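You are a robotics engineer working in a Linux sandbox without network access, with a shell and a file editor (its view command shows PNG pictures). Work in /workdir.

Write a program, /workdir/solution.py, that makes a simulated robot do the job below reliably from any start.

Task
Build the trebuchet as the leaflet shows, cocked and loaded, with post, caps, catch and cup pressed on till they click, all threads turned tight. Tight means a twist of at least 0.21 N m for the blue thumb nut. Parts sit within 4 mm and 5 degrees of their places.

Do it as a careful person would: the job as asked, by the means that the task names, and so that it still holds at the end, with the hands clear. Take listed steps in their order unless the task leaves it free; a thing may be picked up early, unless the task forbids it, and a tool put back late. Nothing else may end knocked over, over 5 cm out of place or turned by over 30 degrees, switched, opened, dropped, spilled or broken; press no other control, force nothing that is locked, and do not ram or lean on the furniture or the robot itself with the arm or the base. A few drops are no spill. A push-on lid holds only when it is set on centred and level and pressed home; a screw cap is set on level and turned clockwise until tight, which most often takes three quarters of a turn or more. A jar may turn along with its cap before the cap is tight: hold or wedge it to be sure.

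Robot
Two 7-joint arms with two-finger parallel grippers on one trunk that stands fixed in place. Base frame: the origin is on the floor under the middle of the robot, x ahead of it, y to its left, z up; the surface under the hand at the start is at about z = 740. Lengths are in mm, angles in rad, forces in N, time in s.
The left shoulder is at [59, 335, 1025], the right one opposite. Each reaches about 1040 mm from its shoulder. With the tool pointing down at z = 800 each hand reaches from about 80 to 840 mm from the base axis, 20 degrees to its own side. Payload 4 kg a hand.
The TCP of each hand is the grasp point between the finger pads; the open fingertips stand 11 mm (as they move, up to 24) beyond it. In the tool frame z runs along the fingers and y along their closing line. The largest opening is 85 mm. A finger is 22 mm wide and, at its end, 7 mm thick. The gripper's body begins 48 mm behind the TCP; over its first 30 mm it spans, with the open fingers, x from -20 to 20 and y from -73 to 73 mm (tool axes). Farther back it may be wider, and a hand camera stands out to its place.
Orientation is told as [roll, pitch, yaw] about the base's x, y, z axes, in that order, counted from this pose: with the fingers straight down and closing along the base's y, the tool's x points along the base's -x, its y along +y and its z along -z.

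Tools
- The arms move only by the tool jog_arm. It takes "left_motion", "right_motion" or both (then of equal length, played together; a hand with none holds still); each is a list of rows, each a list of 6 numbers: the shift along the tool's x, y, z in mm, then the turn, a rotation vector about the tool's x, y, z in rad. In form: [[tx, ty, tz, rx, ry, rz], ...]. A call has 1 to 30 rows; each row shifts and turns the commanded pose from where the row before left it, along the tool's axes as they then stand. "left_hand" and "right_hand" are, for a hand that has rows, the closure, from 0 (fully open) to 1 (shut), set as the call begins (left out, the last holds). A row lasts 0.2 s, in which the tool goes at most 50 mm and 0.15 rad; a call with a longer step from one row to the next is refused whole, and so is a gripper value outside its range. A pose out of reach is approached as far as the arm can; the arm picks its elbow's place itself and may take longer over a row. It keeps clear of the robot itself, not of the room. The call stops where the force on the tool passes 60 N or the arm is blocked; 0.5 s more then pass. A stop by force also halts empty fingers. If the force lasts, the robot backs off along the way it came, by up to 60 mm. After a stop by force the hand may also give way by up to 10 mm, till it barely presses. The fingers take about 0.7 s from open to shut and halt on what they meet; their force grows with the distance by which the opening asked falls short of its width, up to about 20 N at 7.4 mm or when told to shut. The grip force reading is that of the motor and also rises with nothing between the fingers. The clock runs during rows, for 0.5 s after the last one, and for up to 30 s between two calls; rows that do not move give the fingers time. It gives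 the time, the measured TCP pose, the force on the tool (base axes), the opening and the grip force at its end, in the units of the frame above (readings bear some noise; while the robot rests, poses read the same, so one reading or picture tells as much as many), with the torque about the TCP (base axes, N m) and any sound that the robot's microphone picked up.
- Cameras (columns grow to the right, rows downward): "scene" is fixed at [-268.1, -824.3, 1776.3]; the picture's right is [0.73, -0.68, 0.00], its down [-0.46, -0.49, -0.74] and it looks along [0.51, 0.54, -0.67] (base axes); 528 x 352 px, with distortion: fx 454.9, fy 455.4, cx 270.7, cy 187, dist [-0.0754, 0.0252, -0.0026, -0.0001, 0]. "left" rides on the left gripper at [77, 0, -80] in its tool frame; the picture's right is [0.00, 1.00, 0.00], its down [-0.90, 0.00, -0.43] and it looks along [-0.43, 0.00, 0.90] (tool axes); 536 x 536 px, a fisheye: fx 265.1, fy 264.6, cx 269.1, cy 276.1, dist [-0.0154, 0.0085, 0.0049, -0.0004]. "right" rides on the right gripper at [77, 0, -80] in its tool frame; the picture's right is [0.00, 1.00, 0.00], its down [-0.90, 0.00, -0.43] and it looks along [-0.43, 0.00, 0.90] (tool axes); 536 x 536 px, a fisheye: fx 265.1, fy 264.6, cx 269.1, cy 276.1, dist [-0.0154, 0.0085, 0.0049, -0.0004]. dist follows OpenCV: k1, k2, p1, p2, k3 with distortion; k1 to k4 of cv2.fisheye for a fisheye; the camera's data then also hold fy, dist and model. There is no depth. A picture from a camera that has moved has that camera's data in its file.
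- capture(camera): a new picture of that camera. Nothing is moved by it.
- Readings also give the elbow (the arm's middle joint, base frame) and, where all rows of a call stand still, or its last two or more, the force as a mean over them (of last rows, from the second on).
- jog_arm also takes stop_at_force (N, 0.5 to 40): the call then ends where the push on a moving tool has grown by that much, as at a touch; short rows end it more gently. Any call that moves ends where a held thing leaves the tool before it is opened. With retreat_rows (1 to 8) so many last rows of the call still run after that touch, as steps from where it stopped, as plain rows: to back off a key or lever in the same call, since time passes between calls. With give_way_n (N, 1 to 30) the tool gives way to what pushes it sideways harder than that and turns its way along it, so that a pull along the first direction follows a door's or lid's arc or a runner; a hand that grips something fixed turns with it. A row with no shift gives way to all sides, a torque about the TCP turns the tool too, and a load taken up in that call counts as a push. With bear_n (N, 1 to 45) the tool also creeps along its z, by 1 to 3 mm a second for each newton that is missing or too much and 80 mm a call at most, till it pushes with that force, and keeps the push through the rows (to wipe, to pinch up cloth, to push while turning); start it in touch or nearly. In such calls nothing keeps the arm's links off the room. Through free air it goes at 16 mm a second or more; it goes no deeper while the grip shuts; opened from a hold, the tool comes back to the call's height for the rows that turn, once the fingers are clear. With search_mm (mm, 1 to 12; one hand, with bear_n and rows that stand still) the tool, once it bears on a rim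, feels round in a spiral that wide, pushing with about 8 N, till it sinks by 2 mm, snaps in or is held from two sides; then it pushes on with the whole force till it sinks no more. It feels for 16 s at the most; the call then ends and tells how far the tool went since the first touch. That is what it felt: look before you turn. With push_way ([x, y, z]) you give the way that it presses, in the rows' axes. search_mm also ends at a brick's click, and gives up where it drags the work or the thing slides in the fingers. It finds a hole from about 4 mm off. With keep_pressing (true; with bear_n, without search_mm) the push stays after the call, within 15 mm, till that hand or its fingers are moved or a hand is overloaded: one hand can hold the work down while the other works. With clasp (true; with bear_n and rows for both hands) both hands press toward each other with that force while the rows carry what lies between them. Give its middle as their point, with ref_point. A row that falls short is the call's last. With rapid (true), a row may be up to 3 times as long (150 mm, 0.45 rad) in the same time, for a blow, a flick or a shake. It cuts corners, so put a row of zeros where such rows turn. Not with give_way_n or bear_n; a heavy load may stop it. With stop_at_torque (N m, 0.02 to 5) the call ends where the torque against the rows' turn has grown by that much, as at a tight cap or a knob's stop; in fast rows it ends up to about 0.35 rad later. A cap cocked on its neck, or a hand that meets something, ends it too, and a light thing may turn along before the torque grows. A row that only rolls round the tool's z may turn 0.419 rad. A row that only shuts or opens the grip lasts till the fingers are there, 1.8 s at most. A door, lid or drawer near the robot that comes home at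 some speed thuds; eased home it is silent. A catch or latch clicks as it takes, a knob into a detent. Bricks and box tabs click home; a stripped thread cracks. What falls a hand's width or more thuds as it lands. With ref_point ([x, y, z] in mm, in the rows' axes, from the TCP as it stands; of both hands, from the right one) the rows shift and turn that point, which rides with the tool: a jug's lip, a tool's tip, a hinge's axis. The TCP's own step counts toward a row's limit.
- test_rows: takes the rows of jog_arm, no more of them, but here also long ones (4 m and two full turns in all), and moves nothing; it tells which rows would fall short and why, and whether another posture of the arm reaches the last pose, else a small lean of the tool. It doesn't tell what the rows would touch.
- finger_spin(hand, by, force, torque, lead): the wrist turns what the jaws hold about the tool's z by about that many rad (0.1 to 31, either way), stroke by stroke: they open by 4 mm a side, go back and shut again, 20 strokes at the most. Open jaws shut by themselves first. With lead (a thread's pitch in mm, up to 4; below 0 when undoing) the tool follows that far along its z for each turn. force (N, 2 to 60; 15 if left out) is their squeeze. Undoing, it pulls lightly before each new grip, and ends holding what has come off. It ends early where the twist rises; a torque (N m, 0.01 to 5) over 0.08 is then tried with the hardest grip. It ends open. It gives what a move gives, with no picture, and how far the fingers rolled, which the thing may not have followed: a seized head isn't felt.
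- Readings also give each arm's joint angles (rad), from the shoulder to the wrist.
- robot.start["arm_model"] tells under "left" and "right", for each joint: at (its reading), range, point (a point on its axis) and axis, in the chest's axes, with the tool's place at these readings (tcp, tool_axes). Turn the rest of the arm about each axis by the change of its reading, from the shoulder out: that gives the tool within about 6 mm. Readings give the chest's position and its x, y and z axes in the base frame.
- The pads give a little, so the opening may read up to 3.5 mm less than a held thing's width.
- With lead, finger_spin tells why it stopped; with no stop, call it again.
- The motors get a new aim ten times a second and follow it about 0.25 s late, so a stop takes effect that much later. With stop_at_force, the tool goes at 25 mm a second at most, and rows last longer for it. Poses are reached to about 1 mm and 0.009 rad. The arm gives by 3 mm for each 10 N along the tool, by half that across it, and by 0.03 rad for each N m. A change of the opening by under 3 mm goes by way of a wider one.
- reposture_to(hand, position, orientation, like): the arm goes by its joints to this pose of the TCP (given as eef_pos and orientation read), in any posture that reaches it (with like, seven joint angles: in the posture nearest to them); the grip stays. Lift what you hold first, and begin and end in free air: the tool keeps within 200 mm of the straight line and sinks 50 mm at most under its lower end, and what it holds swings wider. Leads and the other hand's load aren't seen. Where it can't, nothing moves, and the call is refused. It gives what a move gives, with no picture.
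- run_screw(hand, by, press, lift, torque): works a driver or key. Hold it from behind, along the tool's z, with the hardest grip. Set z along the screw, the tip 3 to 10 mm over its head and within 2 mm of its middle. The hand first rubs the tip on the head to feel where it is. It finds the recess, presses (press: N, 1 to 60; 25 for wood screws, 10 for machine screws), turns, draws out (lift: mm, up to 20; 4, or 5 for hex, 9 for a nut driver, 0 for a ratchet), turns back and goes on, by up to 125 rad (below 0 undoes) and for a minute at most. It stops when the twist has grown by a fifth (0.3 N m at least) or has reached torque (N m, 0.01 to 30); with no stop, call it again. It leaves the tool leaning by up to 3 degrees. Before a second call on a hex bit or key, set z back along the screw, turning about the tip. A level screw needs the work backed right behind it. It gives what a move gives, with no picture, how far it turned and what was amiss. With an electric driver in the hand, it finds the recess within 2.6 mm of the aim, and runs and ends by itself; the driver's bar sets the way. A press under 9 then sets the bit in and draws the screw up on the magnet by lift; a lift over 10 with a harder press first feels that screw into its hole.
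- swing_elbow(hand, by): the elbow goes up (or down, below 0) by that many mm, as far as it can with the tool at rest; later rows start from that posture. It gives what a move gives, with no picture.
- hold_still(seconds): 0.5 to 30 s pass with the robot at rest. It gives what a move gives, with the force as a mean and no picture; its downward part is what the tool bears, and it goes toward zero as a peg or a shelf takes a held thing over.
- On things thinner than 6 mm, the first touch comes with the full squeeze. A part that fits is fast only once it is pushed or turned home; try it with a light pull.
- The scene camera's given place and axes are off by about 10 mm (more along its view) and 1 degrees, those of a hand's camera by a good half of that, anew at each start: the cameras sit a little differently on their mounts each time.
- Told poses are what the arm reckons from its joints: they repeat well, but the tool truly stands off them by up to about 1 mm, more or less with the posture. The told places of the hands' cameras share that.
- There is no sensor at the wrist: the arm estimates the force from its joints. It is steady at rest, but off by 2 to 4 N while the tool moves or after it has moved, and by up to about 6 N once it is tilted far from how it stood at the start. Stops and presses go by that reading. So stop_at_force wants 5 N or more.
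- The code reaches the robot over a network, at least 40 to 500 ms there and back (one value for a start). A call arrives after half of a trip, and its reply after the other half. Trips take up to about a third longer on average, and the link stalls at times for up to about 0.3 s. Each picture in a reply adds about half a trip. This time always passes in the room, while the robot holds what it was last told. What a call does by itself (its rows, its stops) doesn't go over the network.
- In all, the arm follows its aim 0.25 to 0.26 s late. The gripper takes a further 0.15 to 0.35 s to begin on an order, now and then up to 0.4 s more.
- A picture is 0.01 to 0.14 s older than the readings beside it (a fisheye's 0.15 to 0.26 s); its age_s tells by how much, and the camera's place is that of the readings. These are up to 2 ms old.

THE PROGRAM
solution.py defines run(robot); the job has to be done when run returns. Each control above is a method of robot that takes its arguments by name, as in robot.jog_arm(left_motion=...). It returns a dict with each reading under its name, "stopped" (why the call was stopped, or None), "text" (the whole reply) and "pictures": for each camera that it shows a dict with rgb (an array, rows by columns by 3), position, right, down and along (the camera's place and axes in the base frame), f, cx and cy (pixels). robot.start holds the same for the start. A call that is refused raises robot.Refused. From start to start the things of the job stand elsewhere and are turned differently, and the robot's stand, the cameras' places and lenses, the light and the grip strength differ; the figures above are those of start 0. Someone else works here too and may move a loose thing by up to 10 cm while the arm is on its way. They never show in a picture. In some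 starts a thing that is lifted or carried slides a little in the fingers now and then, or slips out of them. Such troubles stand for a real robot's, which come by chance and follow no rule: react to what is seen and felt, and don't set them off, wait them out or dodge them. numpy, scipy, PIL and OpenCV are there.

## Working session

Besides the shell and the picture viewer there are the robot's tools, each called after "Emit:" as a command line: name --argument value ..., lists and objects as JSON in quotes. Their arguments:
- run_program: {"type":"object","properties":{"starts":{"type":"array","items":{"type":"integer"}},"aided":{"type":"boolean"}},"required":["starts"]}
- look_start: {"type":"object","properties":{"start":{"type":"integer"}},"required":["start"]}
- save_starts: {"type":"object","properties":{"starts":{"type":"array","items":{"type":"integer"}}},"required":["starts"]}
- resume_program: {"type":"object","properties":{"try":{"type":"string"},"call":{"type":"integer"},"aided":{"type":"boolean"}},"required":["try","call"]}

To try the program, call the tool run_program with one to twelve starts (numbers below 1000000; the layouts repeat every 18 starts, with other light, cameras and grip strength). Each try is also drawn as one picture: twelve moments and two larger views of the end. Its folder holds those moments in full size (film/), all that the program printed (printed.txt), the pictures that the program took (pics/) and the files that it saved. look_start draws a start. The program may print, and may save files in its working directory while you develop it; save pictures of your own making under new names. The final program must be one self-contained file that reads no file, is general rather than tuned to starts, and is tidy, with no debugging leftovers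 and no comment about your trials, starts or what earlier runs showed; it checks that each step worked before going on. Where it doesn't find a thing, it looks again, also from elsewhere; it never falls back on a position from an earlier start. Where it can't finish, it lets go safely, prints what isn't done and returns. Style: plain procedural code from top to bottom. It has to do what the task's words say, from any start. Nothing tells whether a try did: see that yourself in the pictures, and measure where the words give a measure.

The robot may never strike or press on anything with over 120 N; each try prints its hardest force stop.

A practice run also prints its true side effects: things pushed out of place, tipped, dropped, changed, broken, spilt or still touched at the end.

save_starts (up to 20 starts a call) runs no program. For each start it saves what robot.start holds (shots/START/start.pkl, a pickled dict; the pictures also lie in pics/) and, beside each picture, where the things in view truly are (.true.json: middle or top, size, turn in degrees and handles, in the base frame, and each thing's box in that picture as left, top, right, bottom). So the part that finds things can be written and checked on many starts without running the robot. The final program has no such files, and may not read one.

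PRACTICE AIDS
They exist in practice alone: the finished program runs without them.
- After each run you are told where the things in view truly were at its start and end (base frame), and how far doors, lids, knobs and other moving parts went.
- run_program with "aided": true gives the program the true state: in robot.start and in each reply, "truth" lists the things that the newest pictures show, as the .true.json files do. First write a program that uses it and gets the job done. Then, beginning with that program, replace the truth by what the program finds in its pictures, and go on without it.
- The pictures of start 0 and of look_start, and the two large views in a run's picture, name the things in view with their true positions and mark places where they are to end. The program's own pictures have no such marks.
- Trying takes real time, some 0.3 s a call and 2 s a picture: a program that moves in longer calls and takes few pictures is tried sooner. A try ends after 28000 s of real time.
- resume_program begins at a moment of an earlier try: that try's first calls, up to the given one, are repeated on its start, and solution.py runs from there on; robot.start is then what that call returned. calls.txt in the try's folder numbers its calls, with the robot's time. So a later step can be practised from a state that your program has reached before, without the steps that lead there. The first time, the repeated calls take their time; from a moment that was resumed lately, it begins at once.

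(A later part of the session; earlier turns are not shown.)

Emit:
run_program --starts '[18,23,24,29,32,33]' --aided true

```text
start 18: the program ran to its end; ended at 36 s after 22 calls; force stops 0; side effects: none; picture: runs/006_start18/film.png
truly, at the start (base frame, mm): trebuchet base middle [470.0, -32.0, 759.0], turned -89.0 degrees; ballast block middle [547.0, -247.0, 755.0], turned 70.0 degrees; ballast block middle [349.0, -327.0, 755.0], turned -5.0 degrees; tower frame middle [527.0, 295.0, 830.0], turned -103.0 degrees; tower frame middle [595.0, 280.0, 830.0], turned -103.0 degrees; cross tie middle [337.0, 399.0, 744.0], turned 8.0 degrees; cross tie middle [308.0, 237.0, 744.0], turned -74.0 degrees; throwing arm middle [602.0, -53.0, 779.0], turned -90.0 degrees; counterweight disc middle [333.0, -478.0, 744.0], turned 98.0 degrees; counterweight disc middle [370.0, -398.0, 744.0], turned -68.0 degrees; counterweight disc middle [372.0, -244.0, 744.0], turned 93.0 degrees; contest ball middle [466.0, -377.0, 766.0], turned -111.0 degrees; bearing cap middle [578.0, 421.0, 747.0], turned -17.0 degrees; bearing cap middle [315.0, 55.0, 747.0], turned -85.0 degrees; catch post middle [336.0, 329.0, 817.0], turned 159.0 degrees; arm catch middle [400.0, 260.0, 754.0], turned 10.0 degrees
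truly, at the end (base frame, mm): trebuchet base middle [470.0, -32.0, 759.0], turned -89.0 degrees; ballast block middle [547.0, -247.0, 755.0], turned 70.0 degrees; ballast block middle [349.0, -327.0, 755.0], turned -5.0 degrees; tower frame middle [527.0, 295.0, 830.0], turned -103.0 degrees; tower frame middle [595.0, 280.0, 830.0], turned -103.0 degrees; cross tie middle [337.0, 399.0, 744.0], turned 8.0 degrees; cross tie middle [308.0, 237.0, 744.0], turned -74.0 degrees; throwing arm middle [602.0, -53.0, 779.0], turned -90.0 degrees; counterweight disc middle [333.0, -478.0, 744.0], turned 98.0 degrees; counterweight disc middle [370.0, -398.0, 744.0], turned -68.0 degrees; counterweight disc middle [372.0, -244.0, 744.0], turned 93.0 degrees; contest ball middle [466.0, -377.0, 766.0], turned -111.0 degrees; bearing cap middle [578.0, 421.0, 747.0], turned -17.0 degrees; bearing cap middle [315.0, 55.0, 747.0], turned -85.0 degrees; catch post middle [336.0, 329.0, 817.0], turned 159.0 degrees; arm catch middle [400.0, 260.0, 754.0], turned 10.0 degrees

start 23: the program ran to its end; ended at 39 s after 22 calls; force stops 0; side effects: none; picture: runs/006_start23/film.png
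truly, at the start (base frame, mm): trebuchet base middle [592.0, -106.0, 759.0], turned -92.0 degrees; ballast block middle [547.0, -512.0, 755.0], turned -109.0 degrees; ballast block middle [476.0, -142.0, 755.0], turned -29.0 degrees; tower frame middle [658.0, 220.0, 830.0], turned -87.0 degrees; tower frame middle [728.0, 224.0, 830.0], turned -87.0 degrees; cross tie middle [556.0, 376.0, 744.0], turned -3.0 degrees; cross tie middle [519.0, 142.0, 744.0], turned -145.0 degrees; throwing arm middle [735.0, -113.0, 779.0], turned -92.0 degrees; counterweight disc middle [787.0, -506.0, 744.0], turned 150.0 degrees; counterweight disc middle [468.0, -489.0, 744.0], turned 77.0 degrees; counterweight disc middle [728.0, -331.0, 744.0], turned 108.0 degrees; contest ball middle [676.0, -470.0, 766.0], turned 147.0 degrees; bearing cap middle [440.0, -3.0, 747.0], turned 73.0 degrees; bearing cap middle [805.0, 160.0, 747.0], turned -131.0 degrees; catch post middle [690.0, 248.0, 827.0], turned 35.0 degrees; arm catch middle [511.0, 207.0, 754.0], turned 115.0 degrees
truly, at the end (base frame, mm): trebuchet base middle [592.0, -106.0, 759.0], turned -92.0 degrees; ballast block middle [547.0, -512.0, 755.0], turned -109.0 degrees; ballast block middle [476.0, -142.0, 755.0], turned -29.0 degrees; tower frame middle [658.0, 220.0, 830.0], turned -87.0 degrees; tower frame middle [728.0, 224.0, 830.0], turned -87.0 degrees; cross tie middle [556.0, 376.0, 744.0], turned -3.0 degrees; cross tie middle [519.0, 142.0, 744.0], turned -145.0 degrees; throwing arm middle [735.0, -113.0, 779.0], turned -92.0 degrees; counterweight disc middle [787.0, -506.0, 744.0], turned 150.0 degrees; counterweight disc middle [468.0, -489.0, 744.0], turned 77.0 degrees; counterweight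 disc middle [728.0, -331.0, 744.0], turned 108.0 degrees; contest ball middle [676.0, -470.0, 766.0], turned 147.0 degrees; bearing cap middle [440.0, -3.0, 747.0], turned 73.0 degrees; bearing cap middle [805.0, 160.0, 747.0], turned -131.0 degrees; catch post middle [690.0, 248.0, 827.0], turned 35.0 degrees; arm catch middle [511.0, 207.0, 754.0], turned 115.0 degrees

start 24: the program ran to its end; ended at 36 s after 22 calls; force stops 0; side effects: none; picture: runs/006_start24/film.png
truly, at the start (base frame, mm): trebuchet base middle [645.0, 60.0, 759.0], turned -89.0 degrees; ballast block middle [625.0, -167.0, 755.0], turned 29.0 degrees; ballast block middle [545.0, -211.0, 755.0], turned -176.0 degrees; tower frame middle [708.0, 379.0, 830.0], turned -94.0 degrees; tower frame middle [778.0, 375.0, 830.0], turned -94.0 degrees; cross tie middle [511.0, 275.0, 744.0], turned -123.0 degrees; cross tie middle [510.0, -20.0, 744.0], turned 136.0 degrees; throwing arm middle [778.0, 74.0, 779.0], turned -91.0 degrees; counterweight disc middle [821.0, -139.0, 744.0], turned -45.0 degrees; counterweight disc middle [506.0, -112.0, 744.0], turned 131.0 degrees; counterweight disc middle [621.0, -307.0, 744.0], turned -37.0 degrees; contest ball middle [747.0, -184.0, 766.0], turned -79.0 degrees; bearing cap middle [696.0, 488.0, 747.0], turned 168.0 degrees; bearing cap middle [497.0, 466.0, 747.0], turned 167.0 degrees; catch post middle [537.0, 158.0, 817.0], turned -159.0 degrees; arm catch middle [597.0, 362.0, 754.0], turned 17.0 degrees
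truly, at the end (base frame, mm): trebuchet base middle [645.0, 60.0, 759.0], turned -89.0 degrees; ballast block middle [625.0, -167.0, 755.0], turned 29.0 degrees; ballast block middle [545.0, -211.0, 755.0], turned -176.0 degrees; tower frame middle [708.0, 379.0, 830.0], turned -94.0 degrees; tower frame middle [778.0, 375.0, 830.0], turned -94.0 degrees; cross tie middle [511.0, 275.0, 744.0], turned -123.0 degrees; cross tie middle [510.0, -20.0, 744.0], turned 136.0 degrees; throwing arm middle [778.0, 74.0, 779.0], turned -91.0 degrees; counterweight disc middle [821.0, -139.0, 744.0], turned -45.0 degrees; counterweight disc middle [506.0, -112.0, 744.0], turned 131.0 degrees; counterweight disc middle [621.0, -307.0, 744.0], turned -37.0 degrees; contest ball middle [747.0, -184.0, 766.0], turned -79.0 degrees; bearing cap middle [696.0, 488.0, 747.0], turned 168.0 degrees; bearing cap middle [497.0, 466.0, 747.0], turned 167.0 degrees; catch post middle [537.0, 158.0, 817.0], turned -159.0 degrees; arm catch middle [597.0, 362.0, 754.0], turned 17.0 degrees

start 29: the program ran to its end; ended at 37 s after 22 calls; force stops 0; side effects: none; picture: runs/006_start29/film.png
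truly, at the start (base frame, mm): trebuchet base middle [507.0, 0.0, 759.0], turned -90.0 degrees; ballast block middle [437.0, -358.0, 755.0], turned 118.0 degrees; ballast block middle [346.0, -18.0, 755.0], turned 1.0 degrees; tower frame middle [553.0, 344.0, 830.0], turned -90.0 degrees; tower frame middle [623.0, 345.0, 830.0], turned -90.0 degrees; cross tie middle [407.0, 268.0, 744.0], turned 167.0 degrees; cross tie middle [440.0, 352.0, 744.0], turned 87.0 degrees; throwing arm middle [637.0, 77.0, 778.0], turned 91.0 degrees; counterweight disc middle [539.0, -413.0, 744.0], turned 105.0 degrees; counterweight disc middle [542.0, -232.0, 744.0], turned -7.0 degrees; counterweight disc middle [626.0, -158.0, 744.0], turned -123.0 degrees; contest ball middle [699.0, -265.0, 766.0], turned -156.0 degrees; bearing cap middle [392.0, 77.0, 747.0], turned 163.0 degrees; bearing cap middle [731.0, 299.0, 747.0], turned 3.0 degrees; catch post middle [362.0, 124.0, 817.0], turned -3.0 degrees; arm catch middle [366.0, 346.0, 754.0], turned -152.0 degrees
truly, at the end (base frame, mm): trebuchet base middle [507.0, 0.0, 759.0], turned -90.0 degrees; ballast block middle [437.0, -358.0, 755.0], turned 118.0 degrees; ballast block middle [346.0, -18.0, 755.0], turned 1.0 degrees; tower frame middle [553.0, 344.0, 830.0], turned -90.0 degrees; tower frame middle [623.0, 345.0, 830.0], turned -90.0 degrees; cross tie middle [407.0, 268.0, 744.0], turned 167.0 degrees; cross tie middle [440.0, 352.0, 744.0], turned 87.0 degrees; throwing arm middle [637.0, 77.0, 778.0], turned 91.0 degrees; counterweight disc middle [539.0, -413.0, 744.0], turned 105.0 degrees; counterweight disc middle [542.0, -232.0, 744.0], turned -7.0 degrees; counterweight disc middle [626.0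, -158.0, 744.0], turned -123.0 degrees; contest ball middle [699.0, -265.0, 766.0], turned -156.0 degrees; bearing cap middle [392.0, 77.0, 747.0], turned 163.0 degrees; bearing cap middle [731.0, 299.0, 747.0], turned 3.0 degrees; catch post middle [362.0, 124.0, 817.0], turned -3.0 degrees; arm catch middle [366.0, 346.0, 754.0], turned -152.0 degrees

start 32: the program ran to its end; ended at 43 s after 22 calls; force stops 0; side effects: none; picture: runs/006_start32/film.png
truly, at the start (base frame, mm): trebuchet base middle [616.0, 10.0, 759.0], turned -89.0 degrees; ballast block middle [595.0, -213.0, 755.0], turned 126.0 degrees; ballast block middle [482.0, -242.0, 755.0], turned 0.0 degrees; tower frame middle [577.0, 361.0, 830.0], turned -82.0 degrees; tower frame middle [646.0, 370.0, 830.0], turned -82.0 degrees; cross tie middle [691.0, 514.0, 744.0], turned -25.0 degrees; cross tie middle [480.0, 338.0, 744.0], turned 56.0 degrees; throwing arm middle [752.0, 47.0, 779.0], turned -90.0 degrees; counterweight disc middle [754.0, -161.0, 744.0], turned 72.0 degrees; counterweight disc middle [744.0, -350.0, 744.0], turned -134.0 degrees; counterweight disc middle [504.0, 56.0, 744.0], turned 19.0 degrees; contest ball middle [747.0, -259.0, 766.0], turned 162.0 degrees; bearing cap middle [495.0, 164.0, 747.0], turned 153.0 degrees; bearing cap middle [871.0, 411.0, 747.0], turned 159.0 degrees; catch post middle [467.0, 112.0, 817.0], turned -124.0 degrees; arm catch middle [734.0, 347.0, 754.0], turned -114.0 degrees
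truly, at the end (base frame, mm): trebuchet base middle [616.0, 10.0, 759.0], turned -89.0 degrees; ballast block middle [595.0, -213.0, 755.0], turned 126.0 degrees; ballast block middle [482.0, -242.0, 755.0], turned 0.0 degrees; tower frame middle [577.0, 361.0, 830.0], turned -82.0 degrees; tower frame middle [646.0, 370.0, 830.0], turned -82.0 degrees; cross tie middle [691.0, 514.0, 744.0], turned -25.0 degrees; cross tie middle [480.0, 338.0, 744.0], turned 56.0 degrees; throwing arm middle [752.0, 47.0, 779.0], turned -90.0 degrees; counterweight disc middle [754.0, -161.0, 744.0], turned 72.0 degrees; counterweight disc middle [744.0, -350.0, 744.0], turned -134.0 degrees; counterweight disc middle [504.0, 56.0, 744.0], turned 19.0 degrees; contest ball middle [747.0, -259.0, 766.0], turned 162.0 degrees; bearing cap middle [495.0, 164.0, 747.0], turned 153.0 degrees; bearing cap middle [871.0, 411.0, 747.0], turned 159.0 degrees; catch post middle [467.0, 112.0, 817.0], turned -124.0 degrees; arm catch middle [734.0, 347.0, 754.0], turned -114.0 degrees

start 33: the program ran to its end; ended at 40 s after 22 calls; force stops 0; side effects: none; picture: runs/006_start33/film.png
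truly, at the start (base frame, mm): trebuchet base middle [611.0, -82.0, 759.0], turned -89.0 degrees; ballast block middle [797.0, -451.0, 755.0], turned 173.0 degrees; ballast block middle [520.0, -444.0, 755.0], turned -152.0 degrees; tower frame middle [591.0, 278.0, 830.0], turned -80.0 degrees; tower frame middle [660.0, 290.0, 830.0], turned -80.0 degrees; cross tie middle [502.0, 381.0, 744.0], turned 109.0 degrees; cross tie middle [483.0, 107.0, 744.0], turned 121.0 degrees; throwing arm middle [747.0, -45.0, 779.0], turned -88.0 degrees; counterweight disc middle [772.0, -293.0, 744.0], turned 143.0 degrees; counterweight disc middle [590.0, -328.0, 744.0], turned -131.0 degrees; counterweight disc middle [666.0, -303.0, 744.0], turned 13.0 degrees; contest ball middle [508.0, -298.0, 766.0], turned -93.0 degrees; bearing cap middle [439.0, 346.0, 747.0], turned 179.0 degrees; bearing cap middle [460.0, 191.0, 747.0], turned -105.0 degrees; catch post middle [623.0, 124.0, 817.0], turned 85.0 degrees; arm catch middle [440.0, 262.0, 754.0], turned 145.0 degrees
truly, at the end (base frame, mm): trebuchet base middle [611.0, -82.0, 759.0], turned -89.0 degrees; ballast block middle [797.0, -451.0, 755.0], turned 173.0 degrees; ballast block middle [520.0, -444.0, 755.0], turned -152.0 degrees; tower frame middle [591.0, 278.0, 830.0], turned -80.0 degrees; tower frame middle [660.0, 290.0, 830.0], turned -80.0 degrees; cross tie middle [502.0, 381.0, 744.0], turned 109.0 degrees; cross tie middle [483.0, 107.0, 744.0], turned 121.0 degrees; throwing arm middle [747.0, -45.0, 779.0], turned -88.0 degrees; counterweight disc middle [772.0, -293.0, 744.0], turned 143.0 degrees; counterweight disc middle [590.0, -328.0, 744.0], turned -131.0 degrees; counterweight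 disc middle [666.0, -303.0, 744.0], turned 13.0 degrees; contest ball middle [508.0, -298.0, 766.0], turned -93.0 degrees; bearing cap middle [439.0, 346.0, 747.0], turned 179.0 degrees; bearing cap middle [460.0, 191.0, 747.0], turned -105.0 degrees; catch post middle [623.0, 124.0, 817.0], turned 85.0 degrees; arm catch middle [440.0, 262.0, 754.0], turned 145.0 degrees
```

```bash
cd /workdir; ls runs
```

```text
002_start0
003_start0
004_start0
005_start0
006_start18
006_start23
006_start24
006_start29
006_start32
006_start33
```

```bash
cd /workdir && ls dev tools runs && wc -l dev/* tools/*
```

```text
dev:
base0.py
base1.py
cal0.pkl
e1.py
e2.py
e3.py
e4.py
fit.py
head.py
m_base.py
m_fing.py
m_parts.py
vis.py

runs:
002_start0
003_start0
004_start0
005_start0
006_start18
006_start23
006_start24
006_start29
006_start32
006_start33

tools:
cam.py
grid.py
lab.py
lay.py
sheet.py
up.py
   51 dev/base0.py
   63 dev/base1.py
  138 dev/cal0.pkl
   16 dev/e1.py
   66 dev/e2.py
   65 dev/e3.py
   16 dev/e4.py
  134 dev/fit.py
    2 dev/head.py
   27 dev/m_base.py
   24 dev/m_fing.py
   87 dev/m_parts.py
   43 dev/vis.py
   43 tools/cam.py
   23 tools/grid.py
   72 tools/lab.py
    8 tools/lay.py
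   15 tools/sheet.py
    6 tools/up.py
  899 total
```

```bash
cd /workdir && cat dev/head.py dev/vis.py dev/fit.py dev/base1.py
```

```text
import numpy as np, cv2, pickle, time
from scipy.spatial.transform import Rotation as Rot
# ---------------------------------------------------------------- geometry
def turn(vec):
    return Rot.from_rotvec(np.asarray(vec, float)).as_matrix()


def rx(a):
    return turn([a, 0, 0])


def ry(a):
    return turn([0, a, 0])


def rz(a):
    return turn([0, 0, a])


def frame(R=np.eye(3), p=(0, 0, 0)):
    T = np.eye(4)
    T[:3, :3], T[:3, 3] = R, p
    return T


def shift(x=0.0, y=0.0, z=0.0):
    return frame(p=(x, y, z))


def inv(T):
    return frame(T[:3, :3].T, -T[:3, :3].T @ T[:3, 3])


def apply(T, pts):
    return np.asarray(pts, float) @ T[:3, :3].T + T[:3, 3]


def unit(v):
    v = np.asarray(v, float)
    return v / (np.linalg.norm(v, axis=-1, keepdims=True) + 1e-12)


def nudge(T, d):
    """T turned by d[3:] about its own origin and shifted by d[:3], both in the outer axes."""
    return frame(turn(d[3:]) @ T[:3, :3], T[:3, 3] + d[:3])
# ---------------------------------------------------------------- shapes
# A shape holds points along its edges (pts, tan), rods whose outline depends on the view, and solids that hide and collide.
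def solid(lo, hi, T=np.eye(4), round_=False):
    lo, hi = np.array(lo, float), np.array(hi, float)
    return T @ shift(*(lo + hi) / 2), np.abs(hi - lo) / 2, round_


def shape(lines=(), solids=(), rods=(), gap=1.5):
    pts, tan = [np.zeros((0, 3))], [np.zeros((0, 3))]
    for line in lines:
        for a, b in zip(line[:-1], line[1:]):
            n = max(1, int(np.linalg.norm(b - a) / gap + 0.13))
            pts.append(a + np.outer((np.arange(n) + 0.5) / n, b - a))
            tan.append(np.tile(unit(b - a), (n, 1)))
    return dict(pts=np.vstack(pts), tan=np.vstack(tan), rods=list(rods), solids=list(solids))


def loop(poly, z, T=np.eye(4)):
    return apply(T, [(x, y, z) for x, y in list(poly) + [poly[0]]])


def oblong(hx, hy, x=0.0, y=0.0):
    return [(x - hx, y - hy), (x + hx, y - hy), (x + hx, y + hy), (x - hx, y + hy)]


def circle(r, x=0.0, y=0.0):
    n = max(12, int(r * 4 + 0.13))
    r = r / np.cos(np.pi / n)
    return [(x + r * np.cos(a), y + r * np.sin(a)) for a in np.arange(n) * 2 * np.pi / n]


def prism(poly, z0, z1, T=np.eye(4)):
    return [loop(poly, z0, T), loop(poly, z1, T)] + [apply(T, [(x, y, z0), (x, y, z1)]) for x, y in poly]


def placed(solids, T):
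    return [(T @ S, half, round_) for S, half, round_ in solids]


def hidden(pts, eye, solids, slack=0.3):
    """Which of the points a solid hides from the eye."""
    out = np.zeros(len(pts), bool)
    for S, half, round_ in solids:
        p, e = (pts - S[:3, 3]) @ S[:3, :3], (eye - S[:3, 3]) @ S[:3, :3]
        d, half = e - p + 1e-9, half - slack
        a, b = (-half - p) / d, (half - p) / d
        t0, t1 = np.minimum(a, b).max(1).clip(0, None), np.maximum(a, b).min(1).clip(None, 1)
        hit = t0 < t1
        if round_:
            t = np.clip(-(p[:, :2] * d[:, :2]).sum(1) / (d[:, :2] ** 2).sum(1), t0, t1)
            hit &= np.linalg.norm(p[:, :2] + t[:, None] * d[:, :2], axis=1) < half[0]
        out |= hit
    return out


def outline(form, eye):
    """Edge points of a shape and their directions, with the rods' sides as the eye (in the shape's axes) sees them."""
    pts, tan = [form['pts']], [form['tan']]
    for a, b, r in form['rods']:
        a, b = np.array(a, float), np.array(b, float)
        if np.allclose(a, b):
            far = np.linalg.norm(eye - a)
            to = (eye - a) / far
            u = unit(np.cross(to, [0.3, 0.5, 0.1]))
            w = np.arange(90)[:, None] * 2 * np.pi / 90
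            out = np.cos(w) * u + np.sin(w) * np.cross(to, u)
            pts.append(a + to * r * r / far + out * r * np.sqrt(1 - (r / far) ** 2))
            tan.append(np.cross(to, out))
            continue
        axis, n = unit(b - a), max(2, int(np.linalg.norm(b - a) / 1.5 + 0.13))
        to = (eye - a) - axis * ((eye - a) @ axis)
        c = r / np.linalg.norm(to)
        for side in (-1, 1) if c < 0.9 else ():
            out = unit(to) * c + side * np.sqrt(1 - c * c) * np.cross(axis, unit(to))
            pts.append(a + r * out + np.outer((np.arange(n) + 0.5) / n, b - a))
            tan.append(np.tile(axis, (n, 1)))
    return np.vstack(pts), np.vstack(tan)


# ---------------------------------------------------------------- pictures
def pixels(view, pts):
    """Fisheye picture places of points given in the camera's axes."""
    r = np.hypot(pts[..., 0], pts[..., 1]) + 1e-9
    t = np.arctan2(r, pts[..., 2])
    k, t2 = view['dist'], t * t
    s = t * (1 + t2 * (k[0] + t2 * (k[1] + t2 * (k[2] + t2 * k[3])))) / r
    return np.stack([view['f'] * s * pts[..., 0] + view['cx'], view['fy'] * s * pts[..., 1] + view['cy']], -1)


def sample(image, uv, how=cv2.INTER_LINEAR):
    flat = uv.reshape(-1, 2).astype(np.float32)
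    pad = np.zeros((-len(flat) % 512, 2), np.float32)
    got = cv2.remap(image, np.vstack([flat, pad]).reshape(-1, 512, 2), None, how)
    return got.reshape(-1, *image.shape[2:])[:len(flat)].reshape(uv.shape[:-1] + image.shape[2:])


def make_view(pic, hand, opening):
    told = frame(Rot.from_matrix(np.c_[pic['right'], pic['down'], pic['along']]).as_matrix(), pic['position'])
    soft = cv2.GaussianBlur(pic['rgb'].astype(np.float32), (0, 0), 0.7)
    gx, gy = (cv2.Sobel(soft, cv2.CV_32F, dx, 1 - dx, ksize=1, scale=0.5) for dx in (1, 0))
    view = {k: pic[k] for k in ('f', 'fy', 'cx', 'cy', 'dist', 'rgb')}
    view.update(hand=hand, opening=opening, tool=told @ inv(MOUNT), soft=soft, gx=gx, gy=gy)
    view['grain'] = max(0.5, float(np.median(np.linalg.norm(gx[100:350, 100:430], axis=2))))
    return view


def seen_edges(view, cam, form, T, others=()):
    """The shape's edge points that the camera sees: in the shape's axes, in the picture, and their normals there."""
    eye = cam[:3, 3]
    pts, tan = outline(form, apply(inv(T), eye))
    to_cam = inv(cam) @ T
    uv = pixels(view, apply(to_cam, pts))
    along = pixels(view, apply(to_cam, pts + 0.5 * tan)) - uv
    ok = (np.abs(uv - 268).max(1) < 260) & (np.linalg.norm(uv - (view['cx'], view['cy']), axis=1) < 295)
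    ok &= np.linalg.norm(along, axis=1) > 0.08
    ok[ok] = ~hidden(apply(T, pts[ok]), eye, placed(form['solids'], T) + list(others))
    return ok, pts, uv, unit(along[:, ::-1] * (1, -1))


def find_edges(view, uv, normal, reach):
    """For each point, how far along its normal the picture's edge lies, and how plain that edge is (0 to 1)."""
    s = np.arange(-np.ceil(reach * 2) - 1, np.ceil(reach * 2) + 2) * 0.5
    line = uv[:, None] + s[None, :, None] * normal[:, None]
    side = normal[:, None, ::-1] * (1, -1)
    g = sum(sample(view['gx'], line + k * side, cv2.INTER_CUBIC) * normal[:, None, :1]
            + sample(view['gy'], line + k * side, cv2.INTER_CUBIC) * normal[:, None, 1:] for k in (-1, 0, 1)) / 3
    g = np.linalg.norm(g, axis=2)
    a, b, c = g[:, :-2], g[:, 1:-1], g[:, 2:]
    score = np.where((b >= a) & (b > c), b * np.exp(-(s[1:-1] / reach) ** 2), 0)
    i = score.argmax(1)
    rows = np.arange(len(uv))
    a, b, c = a[rows, i], b[rows, i], c[rows, i]
    off = s[1 + i] + np.clip(0.25 * (a - c) / (a - 2 * b + c - 1e-9), -0.5, 0.5)
    return off, np.clip((b / view['grain'] - 1.5) / 3, 0, 1) * (score[rows, i] > 0)

DOWN = np.diag([-1.0, 1.0, -1.0])
_a = np.radians(25.5)
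MOUNT = frame(np.c_[[0, 1, 0], [-np.cos(_a), 0, -np.sin(_a)], [-np.sin(_a), 0, np.cos(_a)]], (77, 0, -80))
SIDE = {'left': 1, 'right': -1}
S = {}
def call(name, **kw):
    S['r'] = r = getattr(S['robot'], name)(**kw)
    if r['stopped']: print('  stopped:', r['stopped'])
    return r
def tool(h):
    r = S['r']
    return frame(Rot.from_euler('xyz', r[h + '_orientation']).as_matrix() @ DOWN, r[h + '_eef_pos'])
def wrap(a): return (a + np.pi) % (2 * np.pi) - np.pi
def split(T):
    z = T[:3, 2]
    lean = unit(np.cross([0, 0, -1], z)) * np.arccos(np.clip(-z[2], -1, 1))
    M = turn(-lean) @ T[:3, :3] @ DOWN
    return lean, np.arctan2(M[1, 0], M[0, 0])
def bearing(h, T):
    w = apply(T, (0, 0, -309.5))
    return np.arctan2(w[1] - 335 * SIDE[h], w[0] - 59)
def upright(p, yaw, lean=(0, 0, 0)): return frame(turn(lean) @ rz(yaw) @ DOWN, p)
def rows_to(h, T0, T1, step=45.0, spin=0.13):
    (l0, y0), (l1, y1), s = split(T0), split(T1), SIDE[h]
    now = np.pi - S['r'][h + '_joint angles'][6]
    b0, b1 = bearing(h, T0), bearing(h, T1)
    y0 = b0 + s * (now + wrap(s * (y0 - b0) - now))
    y1 = b1 + s * ((s * (y1 - b1) + 0.5) % (2 * np.pi) - 0.5)
    if abs(wrap(y1 - y0)) < 0.2: y1 = y0 + wrap(y1 - y0)
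    n = int(max(1, np.ceil(np.linalg.norm(T1[:3, 3] - T0[:3, 3]) / step), np.ceil((abs(y1 - y0) + np.linalg.norm(l1 - l0)) / spin)))
    P = [upright(T0[:3, 3] + (T1[:3, 3] - T0[:3, 3]) * t, y0 + (y1 - y0) * t, l0 + (l1 - l0) * t) for t in np.linspace(0, 1, n + 1)]
    D = [inv(a) @ b for a, b in zip(P[:-1], P[1:])]
    return [[float(v) for v in np.r_[d[:3, 3], Rot.from_matrix(d[:3, :3]).as_rotvec()]] for d in D]
def go(h, T, grip=None, step=45.0, **kw):
    rows = rows_to(h, tool(h), T, step)
    while rows:
        a = {h + '_motion': rows[:30]}
        if grip is not None: a[h + '_hand'] = grip
        r = call('jog_arm', **a, **kw)
        rows = rows[30:]
        if r['stopped']: break
    return r
def grip(h, c, n=1): return call('jog_arm', **{h + '_motion': [[0.0] * 6] * n, h + '_hand': c})
def up(h, dz): return go(h, shift(z=dz) @ tool(h))
def rise(h, z=1020): return up(h, z - tool(h)[2, 3])
def snap(cam, name):
    r = S['robot'].capture(camera=cam)
    pickle.dump(dict(pic=r['pictures'][cam], hand=cam, r={k: v for k, v in S['r'].items() if k != 'pictures'}), open(name + '.pkl', 'wb'))
def cam_pose(eye, target, right):
    eye = np.array(eye, float); d = unit(np.array(target, float) - eye)
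    right = unit(np.array(right, float) - d * (np.array(right, float) @ d))
    return frame(np.c_[right, np.cross(d, right), d], eye) @ inv(MOUNT)
def view(h, name, target, dist, elev, yaw):
    e, y = np.radians(elev), np.radians(yaw)
    eye = np.array(target, float) + dist * (rz(y) @ np.array([-np.cos(e), 0, np.sin(e)]))
    T = cam_pose(eye, target, rz(y) @ [0, 1, 0])
    go(h, T); call('hold_still', seconds=0.5); snap(h, name)
    if np.linalg.norm(tool(h)[:3, 3] - T[:3, 3]) > 6: print(name, 'short', tool(h)[:3, 3] - T[:3, 3], S['r'][h + '_joint angles'])
def show(h, tag=''):
    r = S['r']; print(tag, r[h + '_eef_pos'], r[h + '_orientation'], 'F', r[h + '_force'], 'w', r[h + '_opening'], r[h + '_grasp_force'], 't', r['clock'])
def extra():
    print('   >', [l for l in S['r']['text'].split('\n') if not l.startswith(('left_', 'right_', 'chest', 'clock', 'left joints', 'right joints'))])
```

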